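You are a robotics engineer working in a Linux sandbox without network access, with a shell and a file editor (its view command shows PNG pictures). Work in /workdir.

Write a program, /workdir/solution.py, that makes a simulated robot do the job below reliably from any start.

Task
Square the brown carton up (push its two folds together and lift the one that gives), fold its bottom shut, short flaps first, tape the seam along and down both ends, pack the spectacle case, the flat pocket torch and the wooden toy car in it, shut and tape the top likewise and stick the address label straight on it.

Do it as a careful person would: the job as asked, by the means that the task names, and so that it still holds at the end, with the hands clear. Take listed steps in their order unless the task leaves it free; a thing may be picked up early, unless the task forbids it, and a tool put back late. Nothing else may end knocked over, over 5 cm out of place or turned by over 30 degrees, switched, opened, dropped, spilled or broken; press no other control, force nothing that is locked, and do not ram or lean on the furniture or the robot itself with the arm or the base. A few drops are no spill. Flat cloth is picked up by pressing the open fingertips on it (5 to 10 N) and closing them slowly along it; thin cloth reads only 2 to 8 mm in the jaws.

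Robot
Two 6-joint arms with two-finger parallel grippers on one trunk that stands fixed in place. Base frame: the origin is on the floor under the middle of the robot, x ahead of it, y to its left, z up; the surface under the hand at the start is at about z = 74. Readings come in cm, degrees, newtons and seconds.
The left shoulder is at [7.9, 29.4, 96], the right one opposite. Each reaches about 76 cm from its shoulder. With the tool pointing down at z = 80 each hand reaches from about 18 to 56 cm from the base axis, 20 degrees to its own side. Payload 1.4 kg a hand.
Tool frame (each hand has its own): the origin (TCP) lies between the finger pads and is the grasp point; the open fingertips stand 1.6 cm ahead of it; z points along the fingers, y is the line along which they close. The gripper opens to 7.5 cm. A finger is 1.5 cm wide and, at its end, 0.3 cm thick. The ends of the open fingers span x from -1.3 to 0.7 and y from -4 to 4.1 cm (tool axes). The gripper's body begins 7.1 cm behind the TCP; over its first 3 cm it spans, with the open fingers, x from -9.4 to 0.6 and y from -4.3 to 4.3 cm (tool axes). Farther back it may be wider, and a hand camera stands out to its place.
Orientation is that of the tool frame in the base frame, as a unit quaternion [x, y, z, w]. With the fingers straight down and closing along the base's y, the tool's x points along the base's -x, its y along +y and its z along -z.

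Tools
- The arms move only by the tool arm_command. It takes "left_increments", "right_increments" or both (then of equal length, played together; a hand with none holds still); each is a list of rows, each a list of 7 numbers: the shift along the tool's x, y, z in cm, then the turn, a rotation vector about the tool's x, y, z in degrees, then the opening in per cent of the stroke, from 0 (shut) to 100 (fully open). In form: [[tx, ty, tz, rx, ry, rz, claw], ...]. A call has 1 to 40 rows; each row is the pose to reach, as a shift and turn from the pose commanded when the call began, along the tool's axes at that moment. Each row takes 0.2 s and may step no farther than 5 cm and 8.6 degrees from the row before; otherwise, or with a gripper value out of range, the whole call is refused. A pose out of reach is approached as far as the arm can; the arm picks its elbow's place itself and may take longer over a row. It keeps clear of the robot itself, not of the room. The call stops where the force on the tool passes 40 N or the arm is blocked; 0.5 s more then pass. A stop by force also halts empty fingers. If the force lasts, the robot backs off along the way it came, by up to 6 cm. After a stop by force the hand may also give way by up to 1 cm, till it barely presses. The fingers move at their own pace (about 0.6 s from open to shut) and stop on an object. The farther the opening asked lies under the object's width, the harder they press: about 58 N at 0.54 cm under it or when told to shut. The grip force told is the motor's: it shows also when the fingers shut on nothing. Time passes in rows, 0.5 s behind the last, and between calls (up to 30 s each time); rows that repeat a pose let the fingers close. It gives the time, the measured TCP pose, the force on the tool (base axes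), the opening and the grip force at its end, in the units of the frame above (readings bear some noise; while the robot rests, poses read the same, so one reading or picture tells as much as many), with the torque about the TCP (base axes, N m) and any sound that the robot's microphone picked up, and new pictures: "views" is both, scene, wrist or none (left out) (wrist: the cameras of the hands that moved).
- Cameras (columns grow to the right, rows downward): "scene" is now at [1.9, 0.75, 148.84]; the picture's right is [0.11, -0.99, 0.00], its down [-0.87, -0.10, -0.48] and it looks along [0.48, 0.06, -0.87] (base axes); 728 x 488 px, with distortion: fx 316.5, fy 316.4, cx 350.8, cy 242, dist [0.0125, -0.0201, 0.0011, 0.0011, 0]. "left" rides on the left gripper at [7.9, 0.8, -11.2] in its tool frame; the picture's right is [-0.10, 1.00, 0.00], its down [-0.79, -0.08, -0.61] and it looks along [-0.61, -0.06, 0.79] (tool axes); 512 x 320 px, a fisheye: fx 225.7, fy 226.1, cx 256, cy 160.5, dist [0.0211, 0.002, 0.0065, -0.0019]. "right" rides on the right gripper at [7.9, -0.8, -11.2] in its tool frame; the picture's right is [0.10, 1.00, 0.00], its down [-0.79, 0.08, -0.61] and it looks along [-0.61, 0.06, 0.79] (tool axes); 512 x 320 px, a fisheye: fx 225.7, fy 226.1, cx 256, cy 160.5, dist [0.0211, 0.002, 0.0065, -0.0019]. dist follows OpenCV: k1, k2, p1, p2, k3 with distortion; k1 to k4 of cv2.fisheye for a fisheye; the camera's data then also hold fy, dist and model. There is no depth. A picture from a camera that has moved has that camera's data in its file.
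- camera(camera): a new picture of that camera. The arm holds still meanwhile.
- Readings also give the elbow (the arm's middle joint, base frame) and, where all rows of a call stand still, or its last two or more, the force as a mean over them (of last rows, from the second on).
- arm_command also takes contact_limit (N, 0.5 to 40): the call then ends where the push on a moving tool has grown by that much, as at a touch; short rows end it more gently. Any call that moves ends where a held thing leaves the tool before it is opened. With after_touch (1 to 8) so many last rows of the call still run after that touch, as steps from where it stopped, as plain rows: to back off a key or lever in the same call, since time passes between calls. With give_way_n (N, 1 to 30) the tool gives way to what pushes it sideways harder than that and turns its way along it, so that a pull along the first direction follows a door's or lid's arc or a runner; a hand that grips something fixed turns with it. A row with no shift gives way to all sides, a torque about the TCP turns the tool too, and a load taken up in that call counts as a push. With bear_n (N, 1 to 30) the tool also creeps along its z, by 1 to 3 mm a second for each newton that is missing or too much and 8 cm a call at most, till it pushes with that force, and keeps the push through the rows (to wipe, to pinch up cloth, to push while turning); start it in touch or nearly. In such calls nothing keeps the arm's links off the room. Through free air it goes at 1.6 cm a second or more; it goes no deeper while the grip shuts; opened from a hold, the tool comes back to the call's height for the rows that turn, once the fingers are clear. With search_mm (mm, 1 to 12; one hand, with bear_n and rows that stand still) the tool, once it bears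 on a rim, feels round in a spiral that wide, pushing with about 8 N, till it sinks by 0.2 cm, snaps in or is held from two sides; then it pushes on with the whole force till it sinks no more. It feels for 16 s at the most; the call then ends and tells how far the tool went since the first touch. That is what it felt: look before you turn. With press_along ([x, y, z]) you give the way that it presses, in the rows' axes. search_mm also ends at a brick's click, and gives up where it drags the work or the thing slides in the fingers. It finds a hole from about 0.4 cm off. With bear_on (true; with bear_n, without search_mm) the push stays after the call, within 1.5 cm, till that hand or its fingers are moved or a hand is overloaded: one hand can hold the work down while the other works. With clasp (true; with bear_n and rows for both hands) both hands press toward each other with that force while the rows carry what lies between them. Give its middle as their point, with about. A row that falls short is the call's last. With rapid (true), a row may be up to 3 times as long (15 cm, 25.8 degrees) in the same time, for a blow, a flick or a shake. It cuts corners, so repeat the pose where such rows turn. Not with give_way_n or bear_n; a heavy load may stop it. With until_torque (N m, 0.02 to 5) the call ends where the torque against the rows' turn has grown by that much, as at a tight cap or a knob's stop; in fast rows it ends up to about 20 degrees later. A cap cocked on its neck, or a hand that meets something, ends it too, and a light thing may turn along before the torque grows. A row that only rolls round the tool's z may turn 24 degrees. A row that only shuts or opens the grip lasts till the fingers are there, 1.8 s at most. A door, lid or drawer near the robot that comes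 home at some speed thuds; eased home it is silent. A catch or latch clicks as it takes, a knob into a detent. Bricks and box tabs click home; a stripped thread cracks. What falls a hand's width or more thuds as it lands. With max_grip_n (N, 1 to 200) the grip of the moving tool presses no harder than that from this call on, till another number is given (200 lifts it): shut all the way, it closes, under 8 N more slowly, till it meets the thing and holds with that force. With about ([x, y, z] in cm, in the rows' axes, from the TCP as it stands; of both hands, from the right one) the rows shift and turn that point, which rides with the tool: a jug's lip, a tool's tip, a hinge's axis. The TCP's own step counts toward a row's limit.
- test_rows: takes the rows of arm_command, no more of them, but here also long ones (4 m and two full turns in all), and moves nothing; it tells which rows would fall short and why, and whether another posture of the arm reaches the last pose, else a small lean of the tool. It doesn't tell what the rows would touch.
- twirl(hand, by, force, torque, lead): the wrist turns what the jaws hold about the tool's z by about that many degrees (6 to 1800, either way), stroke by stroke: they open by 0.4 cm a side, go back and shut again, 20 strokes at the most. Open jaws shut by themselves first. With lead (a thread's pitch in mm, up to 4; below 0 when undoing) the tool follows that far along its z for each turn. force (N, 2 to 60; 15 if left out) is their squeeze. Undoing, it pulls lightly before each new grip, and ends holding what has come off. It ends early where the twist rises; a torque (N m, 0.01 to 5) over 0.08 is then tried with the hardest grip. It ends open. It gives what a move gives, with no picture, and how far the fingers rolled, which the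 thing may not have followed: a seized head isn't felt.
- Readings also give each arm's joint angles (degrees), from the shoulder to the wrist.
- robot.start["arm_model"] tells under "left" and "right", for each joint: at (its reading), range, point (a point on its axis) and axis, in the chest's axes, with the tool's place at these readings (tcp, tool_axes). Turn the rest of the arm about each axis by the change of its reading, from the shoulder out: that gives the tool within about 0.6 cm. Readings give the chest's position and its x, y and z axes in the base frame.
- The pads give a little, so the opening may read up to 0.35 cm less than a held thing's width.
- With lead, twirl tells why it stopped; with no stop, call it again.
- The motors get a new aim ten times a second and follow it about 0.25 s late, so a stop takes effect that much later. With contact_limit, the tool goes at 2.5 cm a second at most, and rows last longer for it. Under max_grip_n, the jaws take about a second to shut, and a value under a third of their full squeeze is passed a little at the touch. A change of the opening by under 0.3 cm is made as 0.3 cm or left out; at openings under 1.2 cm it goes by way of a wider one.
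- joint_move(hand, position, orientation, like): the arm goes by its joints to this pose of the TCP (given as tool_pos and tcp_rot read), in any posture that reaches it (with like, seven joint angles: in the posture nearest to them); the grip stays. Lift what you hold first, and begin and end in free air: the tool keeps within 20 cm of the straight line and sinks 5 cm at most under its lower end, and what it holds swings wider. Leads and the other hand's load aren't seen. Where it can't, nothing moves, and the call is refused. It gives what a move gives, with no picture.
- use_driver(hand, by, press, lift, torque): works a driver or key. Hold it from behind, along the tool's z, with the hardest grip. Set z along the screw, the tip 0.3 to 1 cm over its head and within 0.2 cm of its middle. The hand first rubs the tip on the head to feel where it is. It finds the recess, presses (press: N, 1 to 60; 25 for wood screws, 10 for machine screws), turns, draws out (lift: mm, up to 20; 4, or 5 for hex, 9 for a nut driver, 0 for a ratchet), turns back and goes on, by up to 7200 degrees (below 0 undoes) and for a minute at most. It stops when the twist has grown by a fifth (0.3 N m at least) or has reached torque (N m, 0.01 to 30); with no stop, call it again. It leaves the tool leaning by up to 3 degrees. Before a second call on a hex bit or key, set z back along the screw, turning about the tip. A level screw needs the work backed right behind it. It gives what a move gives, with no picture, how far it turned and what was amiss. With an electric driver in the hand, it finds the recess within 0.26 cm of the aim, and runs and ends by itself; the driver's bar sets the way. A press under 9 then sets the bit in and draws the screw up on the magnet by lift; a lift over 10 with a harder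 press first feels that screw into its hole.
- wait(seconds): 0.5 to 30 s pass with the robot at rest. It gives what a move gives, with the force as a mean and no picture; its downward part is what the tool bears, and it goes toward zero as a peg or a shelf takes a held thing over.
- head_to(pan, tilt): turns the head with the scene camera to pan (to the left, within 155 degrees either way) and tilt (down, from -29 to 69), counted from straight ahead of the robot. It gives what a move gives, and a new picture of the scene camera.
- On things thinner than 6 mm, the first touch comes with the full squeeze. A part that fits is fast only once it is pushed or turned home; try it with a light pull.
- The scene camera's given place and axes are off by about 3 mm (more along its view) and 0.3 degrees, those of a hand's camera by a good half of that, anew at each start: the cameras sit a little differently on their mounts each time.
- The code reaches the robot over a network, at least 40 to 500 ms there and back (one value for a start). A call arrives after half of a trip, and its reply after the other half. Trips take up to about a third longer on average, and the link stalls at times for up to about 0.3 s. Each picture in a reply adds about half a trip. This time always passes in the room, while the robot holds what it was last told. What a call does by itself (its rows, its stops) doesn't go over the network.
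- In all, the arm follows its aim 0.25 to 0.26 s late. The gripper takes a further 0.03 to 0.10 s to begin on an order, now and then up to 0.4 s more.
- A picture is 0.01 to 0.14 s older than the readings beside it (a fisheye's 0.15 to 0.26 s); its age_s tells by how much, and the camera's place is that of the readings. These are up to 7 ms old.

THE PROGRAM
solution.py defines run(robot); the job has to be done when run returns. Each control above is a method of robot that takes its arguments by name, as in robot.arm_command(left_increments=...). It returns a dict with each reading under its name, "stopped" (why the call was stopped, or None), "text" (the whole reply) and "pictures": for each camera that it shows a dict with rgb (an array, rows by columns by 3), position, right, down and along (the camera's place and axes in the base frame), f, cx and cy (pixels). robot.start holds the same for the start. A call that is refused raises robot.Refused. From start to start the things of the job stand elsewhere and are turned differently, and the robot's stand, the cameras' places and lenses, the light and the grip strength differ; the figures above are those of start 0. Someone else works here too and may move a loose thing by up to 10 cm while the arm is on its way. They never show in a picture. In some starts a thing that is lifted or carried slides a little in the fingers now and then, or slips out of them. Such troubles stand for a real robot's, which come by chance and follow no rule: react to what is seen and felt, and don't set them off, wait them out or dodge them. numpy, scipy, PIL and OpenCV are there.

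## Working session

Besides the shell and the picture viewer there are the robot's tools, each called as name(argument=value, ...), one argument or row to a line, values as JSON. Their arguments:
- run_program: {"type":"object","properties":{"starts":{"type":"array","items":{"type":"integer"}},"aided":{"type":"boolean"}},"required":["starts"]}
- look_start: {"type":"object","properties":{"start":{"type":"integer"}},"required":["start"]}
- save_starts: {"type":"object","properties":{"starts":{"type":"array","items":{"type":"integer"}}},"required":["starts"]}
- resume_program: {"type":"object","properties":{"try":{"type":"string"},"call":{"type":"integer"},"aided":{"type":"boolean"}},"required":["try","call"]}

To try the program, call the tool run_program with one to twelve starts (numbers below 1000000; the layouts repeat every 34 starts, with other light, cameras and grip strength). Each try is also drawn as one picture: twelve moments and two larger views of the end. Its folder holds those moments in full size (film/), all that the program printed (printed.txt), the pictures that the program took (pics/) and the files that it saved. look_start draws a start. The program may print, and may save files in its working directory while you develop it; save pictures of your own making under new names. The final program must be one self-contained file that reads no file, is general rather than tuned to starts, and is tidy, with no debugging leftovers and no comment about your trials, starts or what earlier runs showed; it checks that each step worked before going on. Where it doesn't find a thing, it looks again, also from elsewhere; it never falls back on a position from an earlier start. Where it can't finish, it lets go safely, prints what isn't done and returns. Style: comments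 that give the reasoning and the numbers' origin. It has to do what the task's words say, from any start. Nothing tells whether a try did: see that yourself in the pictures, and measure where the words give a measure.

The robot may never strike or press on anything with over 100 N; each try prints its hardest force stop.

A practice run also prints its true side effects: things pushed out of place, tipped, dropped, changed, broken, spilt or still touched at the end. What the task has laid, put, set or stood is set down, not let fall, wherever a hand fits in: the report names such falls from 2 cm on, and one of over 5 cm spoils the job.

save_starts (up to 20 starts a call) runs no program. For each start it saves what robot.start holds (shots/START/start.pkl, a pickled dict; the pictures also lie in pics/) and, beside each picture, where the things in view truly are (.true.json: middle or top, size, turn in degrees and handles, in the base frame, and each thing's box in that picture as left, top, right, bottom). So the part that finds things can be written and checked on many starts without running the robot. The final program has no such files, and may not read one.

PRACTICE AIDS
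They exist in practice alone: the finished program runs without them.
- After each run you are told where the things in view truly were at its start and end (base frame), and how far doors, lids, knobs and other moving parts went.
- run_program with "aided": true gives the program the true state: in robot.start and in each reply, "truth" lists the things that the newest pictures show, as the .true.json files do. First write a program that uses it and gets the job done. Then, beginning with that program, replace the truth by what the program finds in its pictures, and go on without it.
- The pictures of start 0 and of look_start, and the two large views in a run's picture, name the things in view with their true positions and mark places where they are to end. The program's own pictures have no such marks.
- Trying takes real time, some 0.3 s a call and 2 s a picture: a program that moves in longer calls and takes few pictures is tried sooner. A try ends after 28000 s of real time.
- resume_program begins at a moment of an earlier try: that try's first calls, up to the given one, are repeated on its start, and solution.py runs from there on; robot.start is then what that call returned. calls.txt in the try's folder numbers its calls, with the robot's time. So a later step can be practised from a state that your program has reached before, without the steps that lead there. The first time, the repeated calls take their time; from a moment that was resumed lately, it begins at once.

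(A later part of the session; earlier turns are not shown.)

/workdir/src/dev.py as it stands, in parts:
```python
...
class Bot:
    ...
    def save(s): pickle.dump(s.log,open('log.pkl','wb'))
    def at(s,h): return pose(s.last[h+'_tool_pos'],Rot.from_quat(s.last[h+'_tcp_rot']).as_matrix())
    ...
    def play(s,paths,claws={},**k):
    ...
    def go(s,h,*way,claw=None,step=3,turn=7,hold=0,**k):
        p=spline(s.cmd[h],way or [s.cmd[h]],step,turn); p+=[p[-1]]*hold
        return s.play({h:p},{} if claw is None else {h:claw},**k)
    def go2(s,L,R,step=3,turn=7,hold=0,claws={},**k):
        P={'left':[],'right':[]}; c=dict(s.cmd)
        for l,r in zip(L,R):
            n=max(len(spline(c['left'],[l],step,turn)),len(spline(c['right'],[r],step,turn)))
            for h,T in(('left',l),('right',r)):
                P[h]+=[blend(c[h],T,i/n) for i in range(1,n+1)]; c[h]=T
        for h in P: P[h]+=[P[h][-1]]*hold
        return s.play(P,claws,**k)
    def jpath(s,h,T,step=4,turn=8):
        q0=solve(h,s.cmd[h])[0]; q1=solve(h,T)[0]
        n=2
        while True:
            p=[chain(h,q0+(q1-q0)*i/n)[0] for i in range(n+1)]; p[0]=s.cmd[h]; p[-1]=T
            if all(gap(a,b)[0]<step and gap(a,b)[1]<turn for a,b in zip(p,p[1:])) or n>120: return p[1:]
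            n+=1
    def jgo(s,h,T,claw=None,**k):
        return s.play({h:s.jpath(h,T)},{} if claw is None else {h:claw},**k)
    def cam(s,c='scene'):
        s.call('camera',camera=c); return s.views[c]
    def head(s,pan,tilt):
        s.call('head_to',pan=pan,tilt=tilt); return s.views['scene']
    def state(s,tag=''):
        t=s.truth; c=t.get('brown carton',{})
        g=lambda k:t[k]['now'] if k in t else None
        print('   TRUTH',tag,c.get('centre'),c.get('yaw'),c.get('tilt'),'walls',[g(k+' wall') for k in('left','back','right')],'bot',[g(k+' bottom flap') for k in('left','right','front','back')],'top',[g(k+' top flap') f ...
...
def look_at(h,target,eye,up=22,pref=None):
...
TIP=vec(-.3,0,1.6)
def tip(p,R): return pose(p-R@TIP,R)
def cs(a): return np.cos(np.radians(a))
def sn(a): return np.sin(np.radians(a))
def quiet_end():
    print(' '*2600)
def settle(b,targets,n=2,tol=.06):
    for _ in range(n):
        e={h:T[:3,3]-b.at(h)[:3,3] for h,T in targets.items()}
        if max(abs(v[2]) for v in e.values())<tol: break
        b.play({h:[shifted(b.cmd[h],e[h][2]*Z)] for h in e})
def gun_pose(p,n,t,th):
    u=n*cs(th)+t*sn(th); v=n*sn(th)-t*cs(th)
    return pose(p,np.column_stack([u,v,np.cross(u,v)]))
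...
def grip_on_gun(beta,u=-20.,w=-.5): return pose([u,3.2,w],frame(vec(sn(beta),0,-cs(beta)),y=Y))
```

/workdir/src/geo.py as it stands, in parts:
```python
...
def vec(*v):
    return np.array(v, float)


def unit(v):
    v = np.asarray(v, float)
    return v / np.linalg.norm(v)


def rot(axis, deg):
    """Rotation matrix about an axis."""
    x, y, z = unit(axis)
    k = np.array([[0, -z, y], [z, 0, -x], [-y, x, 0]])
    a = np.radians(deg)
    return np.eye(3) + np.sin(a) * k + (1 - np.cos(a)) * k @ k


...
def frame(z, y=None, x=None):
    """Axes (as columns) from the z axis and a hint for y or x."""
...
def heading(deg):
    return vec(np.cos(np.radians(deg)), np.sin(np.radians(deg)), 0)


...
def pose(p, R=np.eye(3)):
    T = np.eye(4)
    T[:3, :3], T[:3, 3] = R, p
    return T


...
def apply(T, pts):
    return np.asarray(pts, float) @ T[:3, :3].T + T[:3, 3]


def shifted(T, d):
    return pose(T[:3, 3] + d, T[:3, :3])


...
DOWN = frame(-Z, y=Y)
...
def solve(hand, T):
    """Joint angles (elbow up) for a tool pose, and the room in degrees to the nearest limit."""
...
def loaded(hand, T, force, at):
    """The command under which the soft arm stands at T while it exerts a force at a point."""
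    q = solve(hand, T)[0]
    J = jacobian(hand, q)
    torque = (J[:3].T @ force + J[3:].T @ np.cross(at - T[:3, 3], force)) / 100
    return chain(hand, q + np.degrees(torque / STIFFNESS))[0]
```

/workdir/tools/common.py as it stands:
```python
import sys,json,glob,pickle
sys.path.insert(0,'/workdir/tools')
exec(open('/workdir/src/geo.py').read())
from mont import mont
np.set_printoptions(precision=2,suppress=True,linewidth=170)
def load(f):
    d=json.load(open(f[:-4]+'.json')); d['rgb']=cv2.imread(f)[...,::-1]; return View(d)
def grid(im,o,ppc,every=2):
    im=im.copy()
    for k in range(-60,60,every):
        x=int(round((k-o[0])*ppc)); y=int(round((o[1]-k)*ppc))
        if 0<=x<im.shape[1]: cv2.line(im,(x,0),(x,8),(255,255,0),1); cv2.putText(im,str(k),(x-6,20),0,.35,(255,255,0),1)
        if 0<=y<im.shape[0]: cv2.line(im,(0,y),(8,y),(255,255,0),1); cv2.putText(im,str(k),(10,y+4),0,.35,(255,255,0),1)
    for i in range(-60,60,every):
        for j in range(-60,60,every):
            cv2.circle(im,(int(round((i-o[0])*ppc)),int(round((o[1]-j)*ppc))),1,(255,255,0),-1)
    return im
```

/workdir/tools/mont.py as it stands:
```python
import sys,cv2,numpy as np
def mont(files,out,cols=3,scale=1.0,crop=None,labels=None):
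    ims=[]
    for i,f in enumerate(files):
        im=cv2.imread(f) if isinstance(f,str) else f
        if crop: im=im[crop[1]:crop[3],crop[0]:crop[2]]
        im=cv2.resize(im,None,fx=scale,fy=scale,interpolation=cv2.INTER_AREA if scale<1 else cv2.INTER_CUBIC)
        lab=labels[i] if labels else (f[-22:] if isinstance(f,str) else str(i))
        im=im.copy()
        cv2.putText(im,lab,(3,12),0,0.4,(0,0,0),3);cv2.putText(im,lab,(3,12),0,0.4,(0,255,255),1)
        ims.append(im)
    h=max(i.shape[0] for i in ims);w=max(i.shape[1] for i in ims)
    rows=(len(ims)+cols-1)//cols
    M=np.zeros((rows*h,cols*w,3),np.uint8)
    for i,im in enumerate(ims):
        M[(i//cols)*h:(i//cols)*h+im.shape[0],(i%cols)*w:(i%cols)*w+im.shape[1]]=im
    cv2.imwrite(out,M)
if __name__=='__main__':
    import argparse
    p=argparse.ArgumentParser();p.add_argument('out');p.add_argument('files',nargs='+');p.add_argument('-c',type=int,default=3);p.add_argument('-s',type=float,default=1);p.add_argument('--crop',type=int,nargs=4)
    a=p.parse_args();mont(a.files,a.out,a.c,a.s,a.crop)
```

View /workdir/view/m.png

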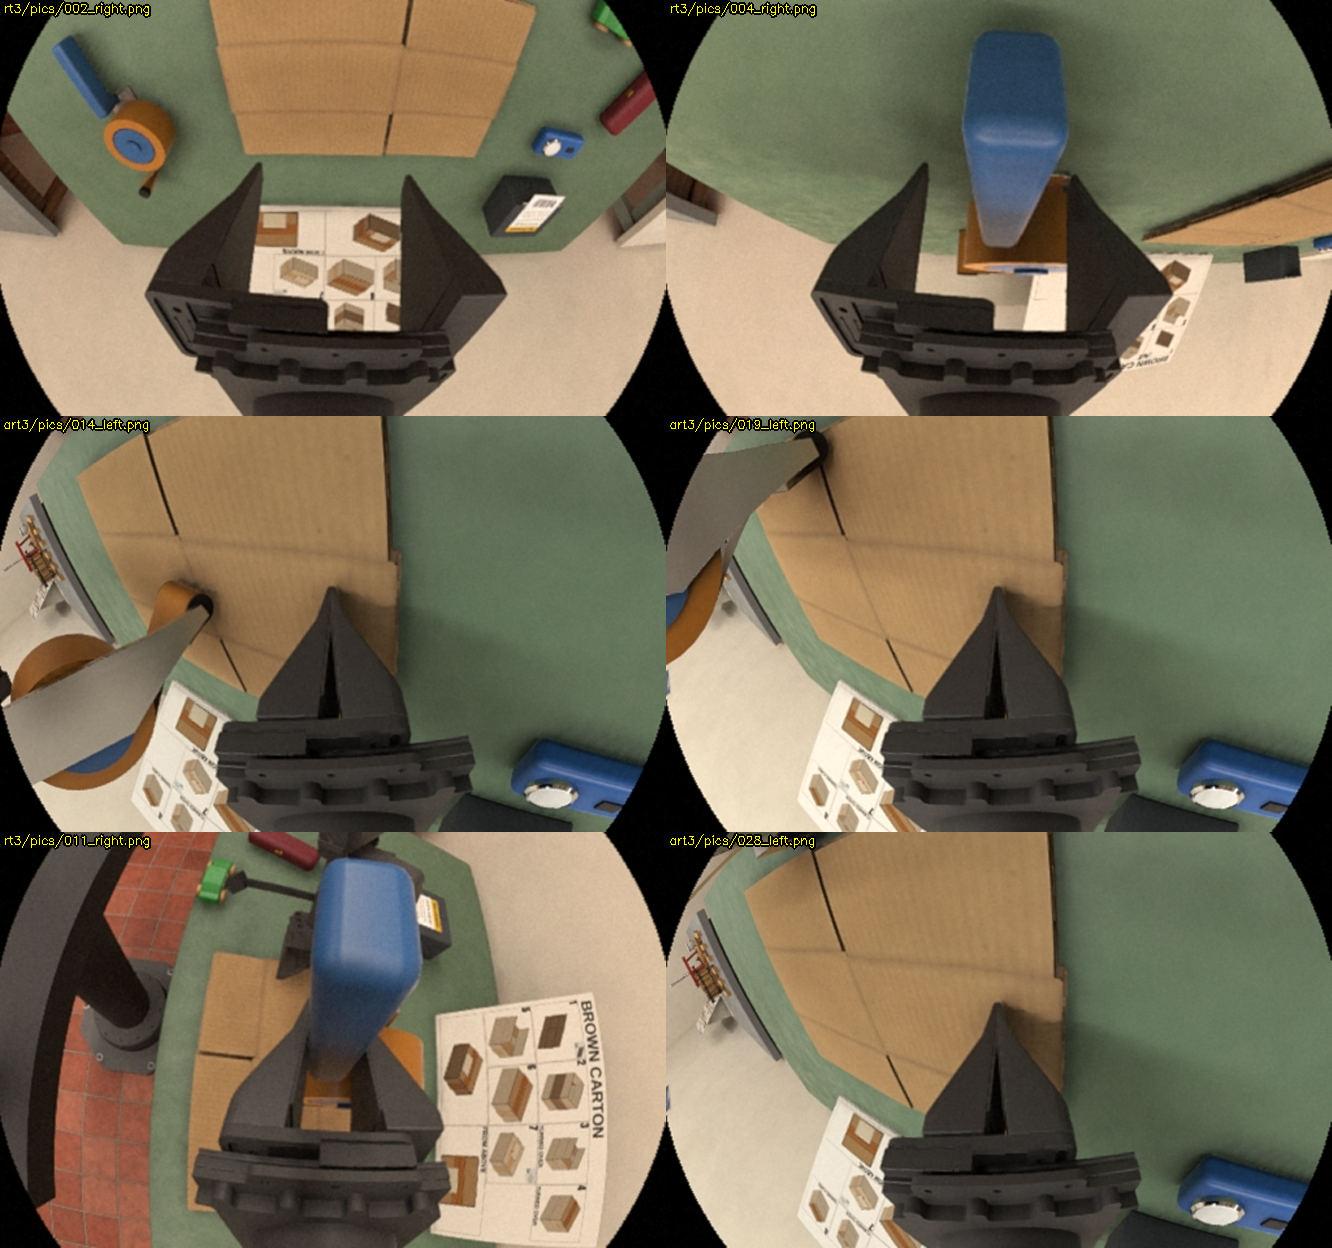

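```bash
cd /workdir; d=runs/013_start3/pics; ./py - <<'E'
from common import *
a=cv2.imread('runs/013_start3/pics/014_left.png')[90:290,0:230]
b=cv2.imread('runs/013_start3/pics/019_left.png')[0:200,0:230]
c=cv2.imread('runs/013_start3/pics/011_right.png')[120:300,330:490]
c=cv2.rotate(c,cv2.ROTATE_90_COUNTERCLOCKWISE)
d=cv2.imread('runs/013_start3/pics/002_right.png')[20:170,20:170]
mont([cv2.resize(a,None,fx=3,fy=3,interpolation=cv2.INTER_CUBIC),cv2.resize(b,None,fx=3,fy=3,interpolation=cv2.INTER_CUBIC),cv2.resize(c,None,fx=3.7,fy=3.7,interpolation=cv2.INTER_CUBIC),cv2.resize(d,None,fx=4,fy=4,interpolation=cv2.INTER_CUBIC)],'view/m.png',2)
E
```

```text
(no output)
```

View /workdir/view/m.png

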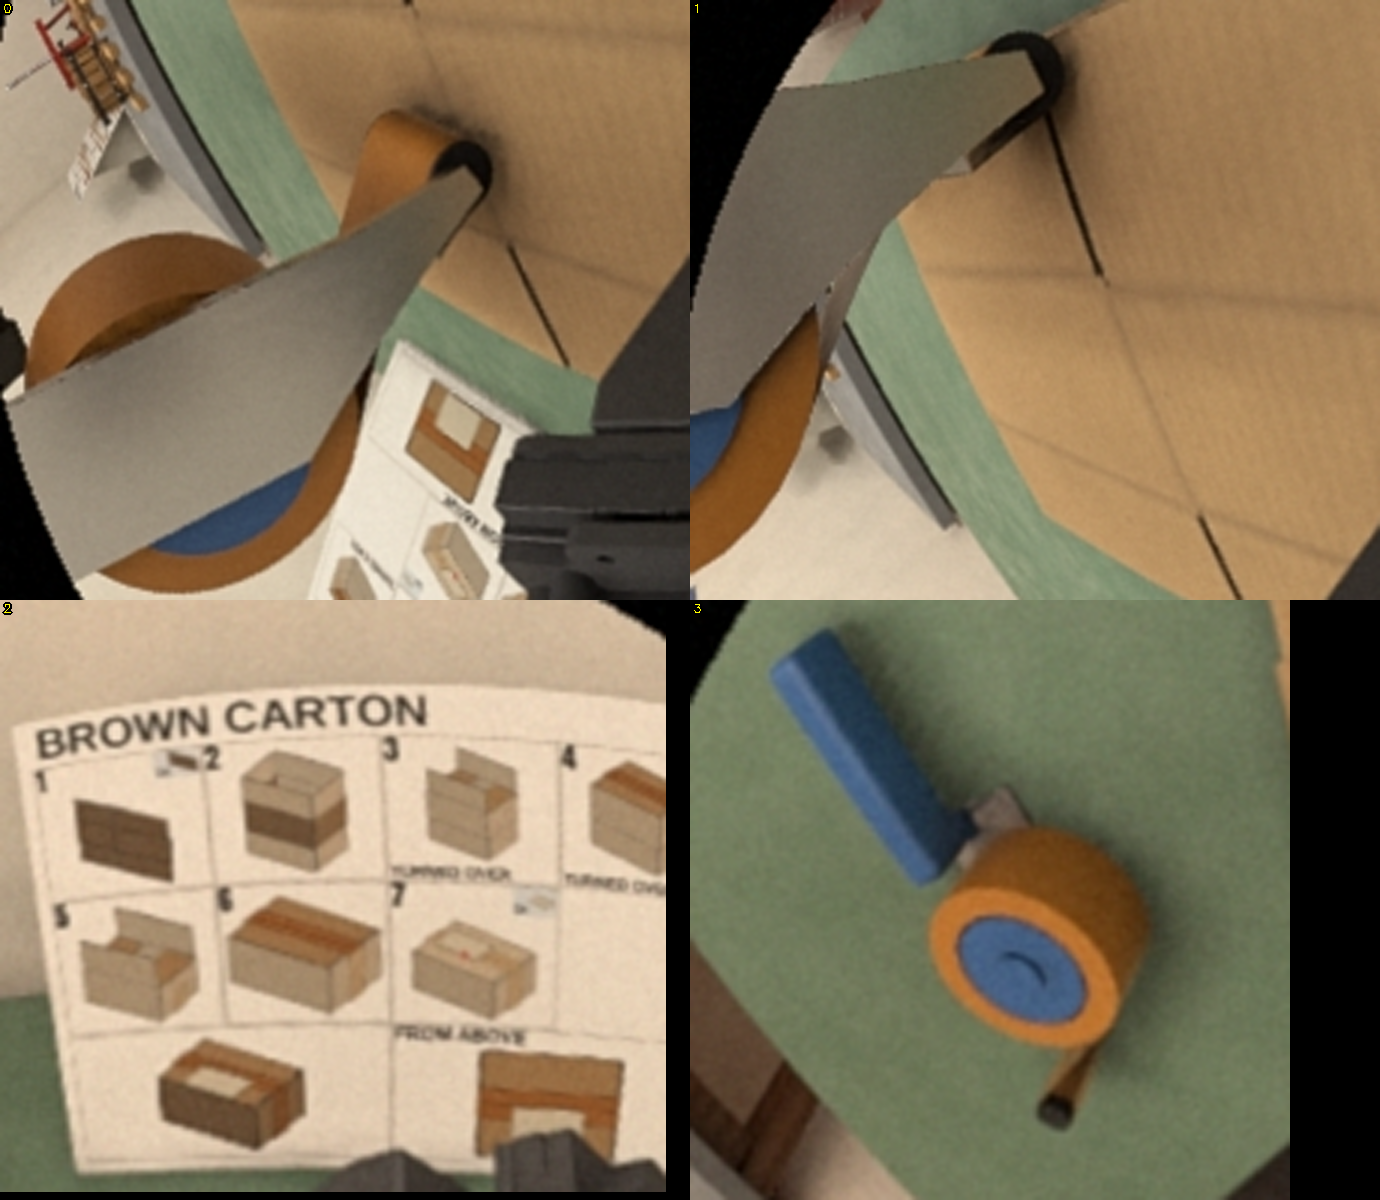

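```bash
cd /workdir; cat > src/e7.py <<'E'
def run(robot):
    b=Bot(robot)
    H=grip_on_gun(35,u=-20,w=-.7)
    b.go('left',shifted(b.cmd['left'],10*Z),step=2)
    T,m=look_at('left',vec(45,-14,77),vec(45,12,88)); print(m,T[:3,3])
    b.jgo('left',T)
    t=-X; y=-14
    def gp(x,z,th): return gun_pose(vec(x,y,z),-Z,t,th)@H
    b.play({'right':b.jpath('right',gp(47,83,-20),2,4)},views='both')
    for th in (-45,0,20,35):
        print(th,solve('right',gp(47,76,th)))
        b.go('right',gp(47,80,th),step=1,turn=4,hold=1)
        b.go('right',gp(47,76.5,th),step=.7,hold=1)
        b.go('right',loaded('right',gp(47,76,th),-15*Z,vec(47,y,75)),step=.5,hold=8); b.cam('left')
        b.go('right',shifted(b.cmd['right'],-3*X),step=.5,hold=1)
        b.go('right',gp(42,81,th),step=.7,hold=1); b.cam('left')
    b.save(); quiet_end()
E
cat src/geo.py src/dev.py src/e7.py > solution.py
```

```text
(no output)
```

resume_program(
  try="013_start3",
  call=9,
  aided=true,
)

```text
start 3: the program ran to its end; ended at 84 s after 31 calls; force stops 0; side effects: lost gun is still touched; picture: runs/014_start3/film.png
truly, at the start (base frame, cm): brown carton middle [47.0, -17.0, 74.2], turned -90.0 degrees; spectacle case middle [41.6, 19.4, 75.7], turned -20.0 degrees; brown carton inside top [42.5, -17.0, 82.3], turned -90.0 degrees; flat pocket torch middle [54.1, 8.8, 75.5], turned -91.0 degrees; wooden toy car middle [31.1, 7.2, 75.9], turned 86.0 degrees; address label middle [66.5, 8.0, 81.5], turned -90.0 degrees; brown carton front bottom flap middle [37.9, -17.0, 74.2], turned to 0.0 degrees (shut 90.0, open 0.0); brown carton left bottom flap middle [38.3, -14.0, 74.8], turned to 0.0 degrees (shut 90.0, open 0.0); brown carton back bottom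 flap middle [37.9, -33.0, 75.1], turned to 0.0 degrees (shut 90.0, open 0.0); brown carton left wall middle [47.0, -14.0, 74.8], turned to 2.0 degrees (shut 90.0, open 0.0); brown carton back wall middle [47.0, -33.0, 75.1], turned to 178.0 degrees (shut 90.0, open 0.0); brown carton left top flap middle [55.7, -14.0, 74.8], turned to 0.0 degrees (shut 90.0, open 0.0); brown carton front top flap middle [56.1, -17.0, 74.2], turned to 0.0 degrees (shut 90.0, open 0.0); brown carton back top flap middle [56.1, -33.0, 75.1], turned to 0.0 degrees (shut 90.0, open 0.0)
truly, at the end (base frame, cm): brown carton middle [47.0, -17.0, 74.2], turned -90.0 degrees; spectacle case middle [41.6, 19.4, 75.7], turned -20.0 degrees; brown carton inside top [42.5, -17.0, 82.3], turned -90.0 degrees; flat pocket torch middle [54.1, 8.8, 75.5], turned -91.0 degrees; wooden toy car middle [31.1, 7.2, 75.9], turned 86.0 degrees; address label middle [66.5, 8.0, 81.5], turned -90.0 degrees; blue tape gun middle [48.8, -14.2, 86.4], turned -175.0 degrees; brown carton left wall middle [47.0, -14.0, 74.8], turned to 2.0 degrees (shut 90.0, open 0.0); brown carton left bottom flap middle [38.3, -14.0, 74.8], turned to 0.4 degrees (shut 90.0, open 0.0); brown carton left top flap middle [55.7, -14.0, 74.8], turned to 0.0 degrees (shut 90.0, open 0.0); brown carton front top flap middle [56.1, -17.0, 74.2], turned to 0.0 degrees (shut 90.0, open 0.0); brown carton front bottom flap middle [37.9, -17.0, 74.2], turned to -0.0 degrees (shut 90.0, open 0.0); label feeder middle [69.1, 8.0, 77.7], turned -90.0 degrees; brown carton back wall middle [47.0, -33.0, 75.1], turned to 178.0 degrees (shut 90.0, open 0.0); brown carton back top flap middle [56.1, -33.0, 75.1], turned to 0.0 degrees (shut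 90.0, open 0.0); brown carton back bottom flap middle [37.9, -33.0, 75.1], turned to 0.0 degrees (shut 90.0, open 0.0)
truly, parts that move: brown carton front bottom flap turns from 90 (shut) to 0 (open) degrees: 0 at the start, 0 to 0 on the way, -0 at the end; brown carton left bottom flap turns from 90 (shut) to 0 (open) degrees: 0 at the start, 0 to 0.5 on the way, 0.4 at the end; brown carton back bottom flap turns from 90 (shut) to 0 (open) degrees: 0 at the start, 0 to 0 on the way, 0 at the end; brown carton left wall turns from 90 (shut) to 0 (open) degrees: 2 at the start, 2 to 2 on the way, 2 at the end; brown carton back wall turns from 90 (shut) to 0 (open) degrees: 178 at the start, 178 to 178 on the way, 178 at the end; brown carton left top flap turns from 90 (shut) to 0 (open) degrees: 0 at the start, 0 to 0 on the way, 0 at the end; brown carton front top flap turns from 90 (shut) to 0 (open) degrees: 0 at the start, 0 to 0 on the way, 0 at the end; brown carton back top flap turns from 90 (shut) to 0 (open) degrees: 0 at the start, 0 to 0 on the way, 0 at the end
```

```bash
cd /workdir; d=$(./last); cut -c1-150 $d/printed.txt | grep -v '^ *$'; ./py tools/mont.py view/m.png $(ls $d/pics/*left.png | tail -8) -c 4 -s 1.2 --crop 110 0 400 220
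```

```text
#1 t22 l at [44.59 -8.25 85.53] err [ 0.   -0.05 -0.84] [ 0.5 -0.3 -0.1] F [ 0.2 -0.1 -1.8] w 0.0 41.6  
20.034736044827177 [47.32 -1.46 86.61]
#2 t25 l at [47.15 -1.54 85.68] err [-0.17 -0.08 -0.93] [1.4 0.1 0.8] F [ 2.6 -0.9 -0.5] w 0.0 41.6  
#3 t32 r at [ 42.99 -13.74 101.91] err [-0.18 -0.44 -0.98] [-3.   0.2 -0.5] F [ 0.7 -0.7 -4.7] w 2.18 55.5  
-45 (array([  1.27,   6.34,  61.86, -24.45,  54.09,  91.53]), np.float64(23.140334907810384))
#4 t35 r at [ 35.19 -13.75  95.08] err [ 0.07 -0.45 -1.32] [-1.8  2.  -1.5] F [ 1.6 -1.  -4.5] w 2.18 56.0  
#5 t37 r at [ 35.68 -13.58  92.54] err [ 0.56 -0.28 -0.36] [-0.9 -2.  -0.2] F [ 0.8 -0.3 -0.2] w 2.18 56.2  
#6 t41 r at [ 35.23 -13.63  91.22] err [2.05 0.53 3.14] [  1.9 -20.9   6.9] F [-2.2 -0.9 13.6] w 2.18 56.1  
#8 t43 r at [ 32.59 -13.77  90.89] err [2.41 0.39 2.81] [  1.1 -21.6   6.5] F [1.7 0.8 9.8] w 2.21 55.8  
#9 t47 r at [ 30.25 -13.7   95.77] err [ 0.13 -0.4  -1.63] [-1.3  1.9 -1.4] F [ 0.2  1.1 -6.1] w 2.18 56.0  
0 (array([  0.72,  41.95, -13.72,  60.75,  54.99,  91.25]), np.float64(26.748687872968517))
#11 t52 r at [ 50.11 -13.53  99.63] err [-0.09 -0.23 -0.37] [-2.7 -1.3  0.2] F [-2.3  0.2 -4.7] w 2.18 56.1  
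#12 t54 r at [ 50.19 -13.33  97.1 ] err [-0.01 -0.03  0.6 ] [-0.8 -1.2  0.2] F [-0.6 -0.1  1.8] w 2.18 56.1  
#13 t58 r at [ 50.43 -13.31  96.57] err [0.31 1.19 4.44] [10.3  0.2 -1.4] F [ 0.9 -1.3 17.8] w 2.18 55.8  
#15 t60 r at [ 48.28 -13.26  96.7 ] err [1.16 1.24 4.57] [10.8 -4.5 -0.3] F [ 2.1 -0.3 19.2] w 2.18 56.0  
#16 t64 r at [ 45.21 -13.65  99.93] err [ 0.01 -0.35 -1.07] [-3.6 -1.2  0.3] F [ 0.5 -0.7 -5.5] w 2.18 56.7  
20 (array([  0.6 ,  79.1 , -76.24, 106.33,  55.2 ,  90.99]), np.float64(-18.327124946294475))
  !! margin right -22.4 [  0.6   75.02 -76.24 110.41  55.2   90.99]
#18 t66 r at [ 52.32 -13.48  98.47] err [-4.53 -0.18  0.77] [ -3.1 -10.5   1.1] F [-3.3  0.8 -3.8] w 2.18 56.1  right hand out of reach, approached as
  !! margin right -18.8 [  0.6   78.58 -76.24 106.84  55.2   90.99]
#19 t67 r at [ 52.72 -13.42  97.88] err [-4.13 -0.12  3.68] [-2.8 -9.7  0.6] F [-4.2  0.7 -5.6] w 2.18 55.8  right hand out of reach, approached as fa
  !! margin right -10.2 [  0.6   80.22 -75.78  98.22  46.17  85.4 ]
#20 t71 r at [ 53.89 -12.76  94.23] err [-1.06  1.69  4.95] [ 9.7 10.8 -7. ] F [-1.   0.7 12. ] w 2.18 55.9  right hand out of reach, approached as fa
  !! margin right -4.4 [  1.01  65.65 -50.58  92.43  57.63  92.82]
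#22 t74 r at [ 50.93 -12.81  93.72] err [ 0.04 -0.05 -0.51] [ 0.7  2.1 -0.8] F [ 3.9  0.7 12.2] w 2.18 55.7  
  !! margin right -13.5 [  0.66  61.61 -54.03 101.52  55.22  91.09]
#23 t76 r at [ 51.36 -13.55  95.66] err [-0.49 -0.25 -3.04] [-5.8 -7.   3.4] F [-5.4  0.7  0.9] w 2.18 55.6  
35 (array([  0.54,  84.8 , -76.24, 115.79,  55.31,  90.78]), np.float64(-48.00994407953841))
  !! margin right -50.5 [  0.54  81.09 -76.24 119.51  55.31  90.78]
#25 t77 r at [ 51.52 -13.52  95.58] err [-9.57 -0.22  1.03] [ -5.4 -21.7   4.1] F [-5.1  0.6  1.3] w 2.18 56.0  right hand out of reach, approached as
  !! margin right -48.2 [  0.54  84.34 -76.24 116.26  55.31  90.78]
#26 t78 r at [ 51.57 -13.42  95.52] err [-9.52 -0.12  4.47] [ -5.1 -21.    3.6] F [ 4.5 -0.4  4. ] w 2.18 55.9  right hand out of reach, approached as
  !! margin right -15.5 [  0.54  85.72 -76.08 103.46  47.4   83.06]
#27 t80 r at [ 51.97 -13.15  93.82] err [-0.82  1.21  8.03] [ 4.1  4.  -6.7] F [-0.9  1.4 12.5] w 2.18 56.5  right hand out of reach, approached as fa
  !! margin right -5.1 [  1.02  62.18 -44.45  93.06  54.    91.13]
#29 t82 r at [ 48.69 -13.37  93.14] err [-0.28 -0.22 -0.68] [ 0.2  3.1 -0.8] F [ 3.5  0.8 11.8] w 2.18 56.2  
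  !! margin right -33.2 [  0.59  79.3  -76.24 121.24  55.34  90.85]
#30 t83 r at [ 50.64 -13.36  93.15] err [-5.45 -0.06 -2.4 ] [-2.2 -9.7  1.1] F [-4.4  1.5  5.5] w 2.21 55.9  right hand out of reach, approached as fa
```

View /workdir/view/m.png

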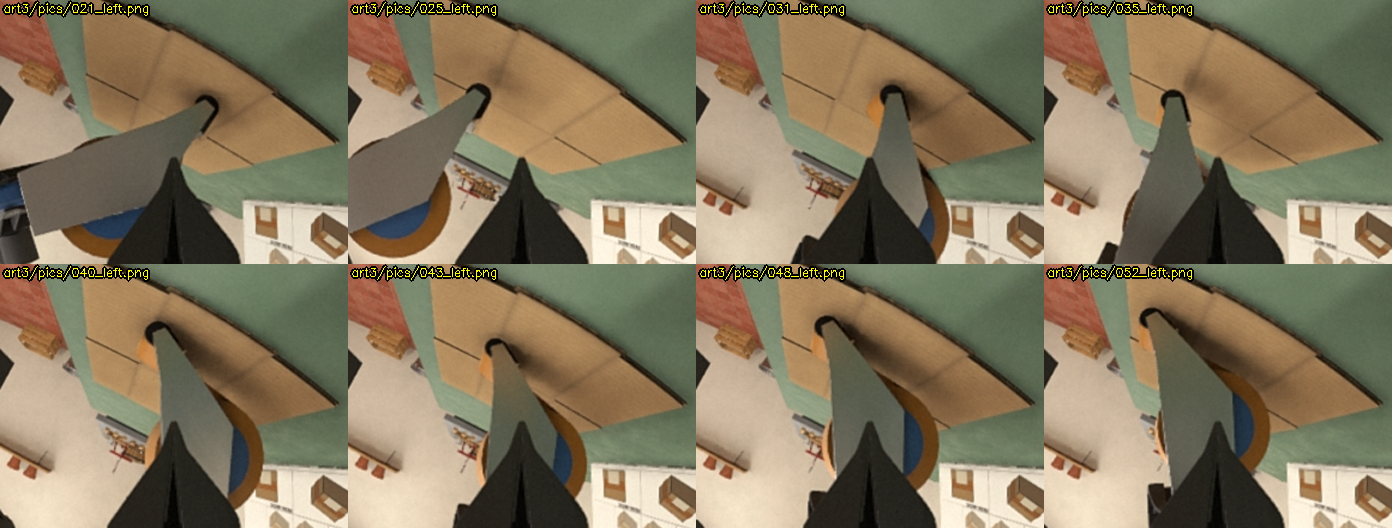

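```bash
cd /workdir
cat >> src/dev.py <<'E'
def carton_true(b):
    c=vec(*b.truth['brown carton']['centre']); r=heading(b.truth['brown carton']['yaw']); c[2]=74
    return c,r,np.cross(Z,r)
def square(b,upto=100):
    tl=30; hl,hr=.25,.9
    c,r,a=carton_true(b)
    lf=c-11*r; rf=c+27*r
    RL=frame(-Z*cs(tl)+r*sn(tl),x=-a); RR=frame(-Z*cs(tl)-r*sn(tl),x=-a)
    b.go2([tip(lf-1.5*r+5*Z,RL)],[tip(rf+2*r+5*Z,RR)])
    b.go2([tip(lf-1.5*r+.1*Z,RL)],[tip(rf+2*r-.7*Z,RR)],step=1,hold=2)
    zl=apply(b.at('left'),TIP)[2]+hl; zr=apply(b.at('right'),TIP)[2]+hr
    pl=lf+(zl-74)*Z; pr=rf+(zr-74)*Z
    b.go2([tip(pl-1.2*r,RL)],[tip(pr+1.2*r,RR)],step=1)
    settle(b,{'left':tip(pl,RL),'right':tip(pr,RR)})
    pl=pl+(b.cmd['left'][2,3]-tip(pl,RL)[2,3])*Z; pr=pr+(b.cmd['right'][2,3]-tip(pr,RR)[2,3])*Z
    b.go2([tip(pl,RL)],[tip(pr,RR)],step=.5)
    L=[];R=[]
    for ph,F in [(2,8),(2,24),(4,24),(7,20),(12,14),(20,10),(35,7),(50,5),(70,4),(90,4),(upto,4)]:
        p=pr+16*(r*(cs(ph)-cs(2))+Z*(sn(ph)-sn(2))); d=unit(p-pl)
        L.append(loaded('left',tip(pl,RL),F*r*cs(ph/2),pl)); R.append(loaded('right',tip(p,RR),-F*d,p))
    b.go2(L,R,step=1,views='scene'); b.state('squared')
E
cat > src/e8.py <<'E'
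def run(robot):
    b=Bot(robot)
    b.head(-15,55)
    b.jgo('left',pose([40,20,95],DOWN),claw=0)
    b.jgo('right',pose([40,-45,95],DOWN),claw=0)
    b.cam(); b.state()
    square(b)
    c,r,a=carton_true(b)
    b.go('right',shifted(b.cmd['right'],8*r+2*Z),shifted(b.cmd['right'],22*r+0*Z),step=1.5,views='scene'); b.state('off')
    c,r,a=carton_true(b)
    b.go('left',shifted(b.cmd['left'],-3*r+8*Z),shifted(b.cmd['left'],-3*r+8*Z-16*a))
    RL=frame(-Z*cs(38)+a*sn(38),x=-r)
    p=c-12*a-3*r; print(solve('left',tip(p,RL)),solve('left',tip(p,RL@rot(Z,180))))
    b.jgo('left',tip(p+6*Z-4*a,RL))
    b.go('left',tip(p+1.5*Z,RL),tip(p+.3*Z,RL),loaded('left',tip(p+.3*Z,RL),-12*Z,p),step=1,views='scene')
    RR=frame(-Z*cs(45)-r*sn(45),x=-a)
    def w(ph,d=13): return tip(c+11*r+d*(r*cs(ph)+Z*sn(ph)),RR)
    for top in (100,120,140,160):
        now=b.truth['left wall']['now']; s=min(now-12,80)
        b.go('right',shifted(w(max(s,45)),4*r),step=2)
        b.go('right',*[w(x) for x in np.arange(max(s,45),top+1,5)],step=1.5,hold=2,views='scene'); b.state(top)
        b.go('right',*[w(x) for x in np.arange(top,44,-5)],shifted(w(45),4*r),step=1.5,hold=2,views='scene'); b.state('back')
    b.save(); quiet_end()
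E
cat src/geo.py src/dev.py src/e8.py > solution.py
```

```text
(no output)
```

run_program(
  starts=[3],
  aided=true,
)

```text
start 3: the program crashed; ended at 58 s after 28 calls; force stops 0; side effects: none; picture: runs/015_start3/film.png
truly, at the start (base frame, cm): brown carton middle [47.0, -17.0, 74.2], turned -90.0 degrees; spectacle case middle [41.6, 19.4, 75.7], turned -20.0 degrees; brown carton inside top [42.5, -17.0, 82.3], turned -90.0 degrees; flat pocket torch middle [54.1, 8.8, 75.5], turned -91.0 degrees; wooden toy car middle [31.1, 7.2, 75.9], turned 86.0 degrees; address label middle [66.5, 8.0, 81.5], turned -90.0 degrees; brown carton front bottom flap middle [37.9, -17.0, 74.2], turned to 0.0 degrees (shut 90.0, open 0.0); brown carton left bottom flap middle [38.3, -14.0, 74.8], turned to 0.0 degrees (shut 90.0, open 0.0); brown carton back bottom flap middle [37.9, -33.0, 75.1], turned to 0.0 degrees (shut 90.0, open 0.0); brown carton left wall middle [47.0, -14.0, 74.8], turned to 2.0 degrees (shut 90.0, open 0.0); brown carton back wall middle [47.0, -33.0, 75.1], turned to 178.0 degrees (shut 90.0, open 0.0); brown carton left top flap middle [55.7, -14.0, 74.8], turned to 0.0 degrees (shut 90.0, open 0.0); brown carton front top flap middle [56.1, -17.0, 74.2], turned to 0.0 degrees (shut 90.0, open 0.0); brown carton back top flap middle [56.1, -33.0, 75.1], turned to 0.0 degrees (shut 90.0, open 0.0)
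truly, at the end (base frame, cm): brown carton middle [37.5, -15.0, 74.2], turned -72.0 degrees; spectacle case middle [41.6, 19.4, 75.7], turned -20.0 degrees; brown carton inside top [33.3, -16.4, 82.3], turned -72.0 degrees; flat pocket torch middle [54.1, 8.8, 75.5], turned -91.0 degrees; wooden toy car middle [31.1, 7.2, 75.9], turned 86.0 degrees; address label middle [66.5, 8.0, 81.5], turned -90.0 degrees; brown carton front bottom flap middle [28.8, -17.9, 74.2], turned to 0.0 degrees (shut 90.0, open 0.0); brown carton left bottom flap middle [28.3, -14.9, 74.8], turned to 0.3 degrees (shut 90.0, open 0.0); brown carton left wall middle [36.6, -12.1, 74.8], turned to 2.0 degrees (shut 90.0, open 0.0); brown carton back wall middle [42.5, -30.2, 75.1], turned to 178.0 degrees (shut 90.0, open 0.0); brown carton back top flap middle [51.2, -27.3, 75.1], turned to -0.1 degrees (shut 90.0, open 0.0); brown carton back bottom flap middle [33.8, -33.1, 75.1], turned to 0.3 degrees (shut 90.0, open 0.0); brown carton front top flap middle [46.2, -12.1, 74.2], turned to 0.0 degrees (shut 90.0, open 0.0); brown carton left top flap middle [44.9, -9.4, 74.8], turned to 0.3 degrees (shut 90.0, open 0.0); brown carton right bottom flap middle [35.1, -35.8, 74.5], turned to 0.1 degrees (shut 90.0, open 0.0); blue tape gun middle [50.4, -61.6, 76.9], turned 10.0 degrees
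truly, parts that move: brown carton front bottom flap turns from 90 (shut) to 0 (open) degrees: 0 at the start, 0 to 0.1 on the way, 0 at the end; brown carton left bottom flap turns from 90 (shut) to 0 (open) degrees: 0 at the start, 0 to 0.3 on the way, 0.3 at the end; brown carton back bottom flap turns from 90 (shut) to 0 (open) degrees: 0 at the start, 0 to 0.3 on the way, 0.3 at the end; brown carton left wall turns from 90 (shut) to 0 (open) degrees: 2 at the start, 2 to 2.3 on the way, 2 at the end; brown carton back wall turns from 90 (shut) to 0 (open) degrees: 178 at the start, 177.7 to 178 on the way, 178 at the end; brown carton left top flap turns from 90 (shut) to 0 (open) degrees: 0 at the start, 0 to 0.3 on the way, 0.3 at the end; brown carton front top flap turns from 90 (shut) to 0 (open) degrees: 0 at the start, 0 to 0.1 on the way, 0 at the end; brown carton back top flap turns from 90 (shut) to 0 (open) degrees: 0 at the start, -0.1 to 0 on the way, -0.1 at the end
  38.55 -37.18]
#24 t49 r at [ 46.28 -36.14  86.3 ] err [0.02 6.87 1.98] [-0.2 -0.  -0.5] F [-1.7  0.6  0.7] w 0.0 41.8  right hand out of reach, approached as far as the arm can: row 29 (row 29: joint 4 at its end (1 is at the shoulder); sh
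   TRUTH back [37.5, -15.0, 74.2] -72.0 0 walls [2.0, 178.0, None] bot [0.3, None, 0.0, 0.3] top [0.3, None, 0.0, -0.1]
  !! margin right -20.9 [-29.21  82.59 -76.24 108.95  38.55 -37.18]
#25 t49 r at [ 46.   -36.85  85.84] err [-0.26  6.16  1.52] [-0.1 -0.2 -0.7] F [ 2.7 -0.8 -0.2] w 0.0 41.8  right hand out of reach, approached as far as the arm can: row 1 (row 1: joint 4 at its end (1 is at the shoulder); shor
  !! margin right -5.8 [-25.09  70.07 -51.62  93.75  40.2  -32.31]
#26 t50 r at [ 46.13 -37.35  85.55] err [ -0.57 -19.74   5.97] [-0.6 -0.6 -0.5] F [1.7 0.  0. ] w 0.0 41.8  right hand out of reach, approached as far as the arm can: row 1 (row 1: joint 4 at its end (1 is at the shoulder); shor
   TRUTH 160 [37.5, -15.0, 74.2] -72.0 0 walls [2.0, 178.0, None] bot [0.3, None, 0.0, 0.3] top [0.3, None, 0.0, -0.1]
  !! margin right -20.9 [-29.21  82.59 -76.24 108.95  38.55 -37.18]
#27 t58 r at [ 46.46 -35.56  86.8 ] err [0.2  7.45 2.48] [ 0.  -0.3 -0. ] F [-0.5  0.4 -0.1] w 0.0 41.4  right hand out of reach, approached as far as the arm can: row 34 (row 34: joint 4 at its end (1 is at the shoulder); sh
Traceback (most recent call last):
  File "solution.py", line 372, in run
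    b.go('right',*[w(x) for x in np.arange(top,44,-5)],shifted(w(45),4*r),step=1.5,hold=2,views='scene'); b.state('back')
    ~~~~^^^^^^^^^^^^^^^^^^^^^^^^^^^^^^^^^^^^^^^^^^^^^^^^^^^^^^^^^^^^^^^^^^^^^^^^^^^^^^^^^^^^^^^^^^^^^^^^
  File "solution.py", line 268, in go
    return s.play({h:p},{} if claw is None else {h:claw},**k)
           ~~~~~~^^^^^^^^^^^^^^^^^^^^^^^^^^^^^^^^^^^^^^^^^^^^
  File "solution.py", line 258, in play
    r=s.call('arm_command',**a,**kk)
  File "solution.py", line 240, in call
    return s.take(getattr(s.r,name)(**k))
                  ~~~~~~~~~~~~~~~~~^^^^^
Refused: row 1 steps farther than a row can; nothing moved
```

```bash
cd /workdir; d=$(./last); cut -c1-230 $d/printed.txt | grep -v '^ *$' | head -20; ./py tools/mont.py view/m.png $(ls $d/pics/*scene.png | head -5 | tail -4) -c 2 -s 0.8
```

```text
#2 t4 l at [39.95 19.88 95.2 ] err [-0.05 -0.12  0.2 ] [ 0.   0.  -0.2] F [-0.8  0.4 -0.7] w 0.0 43.6  
#3 t6 r at [ 40.02 -44.99  94.93] err [ 0.02  0.01 -0.07] [-0.2 -0.3 -0.3] F [-1.5  0.6 -0.1] w 0.0 41.6  
   TRUTH  [47.0, -17.0, 74.2] -90.0 0 walls [2.0, 178.0, None] bot [0.0, None, 0.0, 0.0] top [0.0, None, 0.0, 0.0]
  !! margin right -10.5 [-29.11  83.47 -76.24  98.46  25.9  -32.74]
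#5 t8 l at [46.59 -3.7  80.42] err [-0.11  0.    0.03] [ 0.5  0.  -0. ] F [-4.3  1.6  0.5] w 0.0 42.8  right hand out of reach, approached as far as the arm can: row 10 (row 10: joint 4 at its end (1 is at the shoulder); sh
#5 t8 r at [ 45.88 -46.55  81.68] err [-0.82  0.25  1.29] [-3.  -0.1 -0.5] F [ 0.  -0.3  1. ] w 0.0 41.7  right hand out of reach, approached as far as the arm can: row 10 (row 10: joint 4 at its end (1 is at the shoulder); sh
  !! margin right -3.8 [-29.11  89.42 -75.54  91.81  25.9  -32.74]
#6 t11 l at [46.81 -3.65 75.65] err [0.11 0.05 0.16] [0.2 0.1 0.2] F [-2.6  1.5  2.9] w 0.0 42.0  
#6 t11 r at [ 46.61 -46.51  75.52] err [-0.09  0.29  0.83] [ 0.7 -0.1 -0.6] F [ 1.1 -3.3 10.7] w 0.0 41.6  
  !! margin right -0.5 [-28.72  83.78 -66.    87.72  26.01 -32.32]
#7 t12 l at [46.72 -3.91 75.79] err [ 0.02  0.09 -0.11] [ 0.2  0.1 -0.1] F [-1.4 -0.1  0.2] w 0.0 43.3  
#7 t12 r at [ 46.8  -45.97  76.16] err [ 0.1   0.03 -0.27] [ 0.  -0.3  0.4] F [-1.7  0.3 -0.5] w 0.0 41.5  
  !! margin right 0.4 [-28.33  80.67 -62.28  86.93  26.11 -31.9 ]
#8 t13 l at [46.81 -3.99 75.9 ] err [ 0.11  0.01 -0.1 ] [-0.1 -0.1 -0.2] F [ 2.1 -1.4 -0.9] w 0.0 42.7  
#8 t13 r at [ 46.77 -45.93  76.37] err [ 0.07  0.07 -0.33] [ 0.1 -0.2  0.4] F [ 1.2 -1.1 -1.1] w 0.0 41.4  
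  !! margin right 0.4 [-28.33  80.63 -62.33  87.02  26.11 -31.9 ]
#9 t14 l at [46.79 -3.99 75.87] err [ 0.09  0.01 -0.13] [-0.1 -0.1 -0.1] F [ 0.2 -0.5  1.1] w 0.0 43.1  
#9 t14 r at [ 46.77 -45.93  76.37] err [ 0.07  0.07 -0.39] [ 0.1 -0.2  0.4] F [ 0.7 -0.8 -0.6] w 0.0 41.1  
#10 t15 l at [46.83 -5.08 75.96] err [ 0.13  0.12 -0.04] [-0.3 -0.1 -0.3] F [-3.5  2.   0.1] w 0.0 43.0  
#10 t15 r at [ 46.86 -44.87  76.64] err [ 0.16 -0.07 -0.12] [ 0.1 -0.1  0.7] F [-2.9  1.1  0.3] w 0.0 41.7  
```

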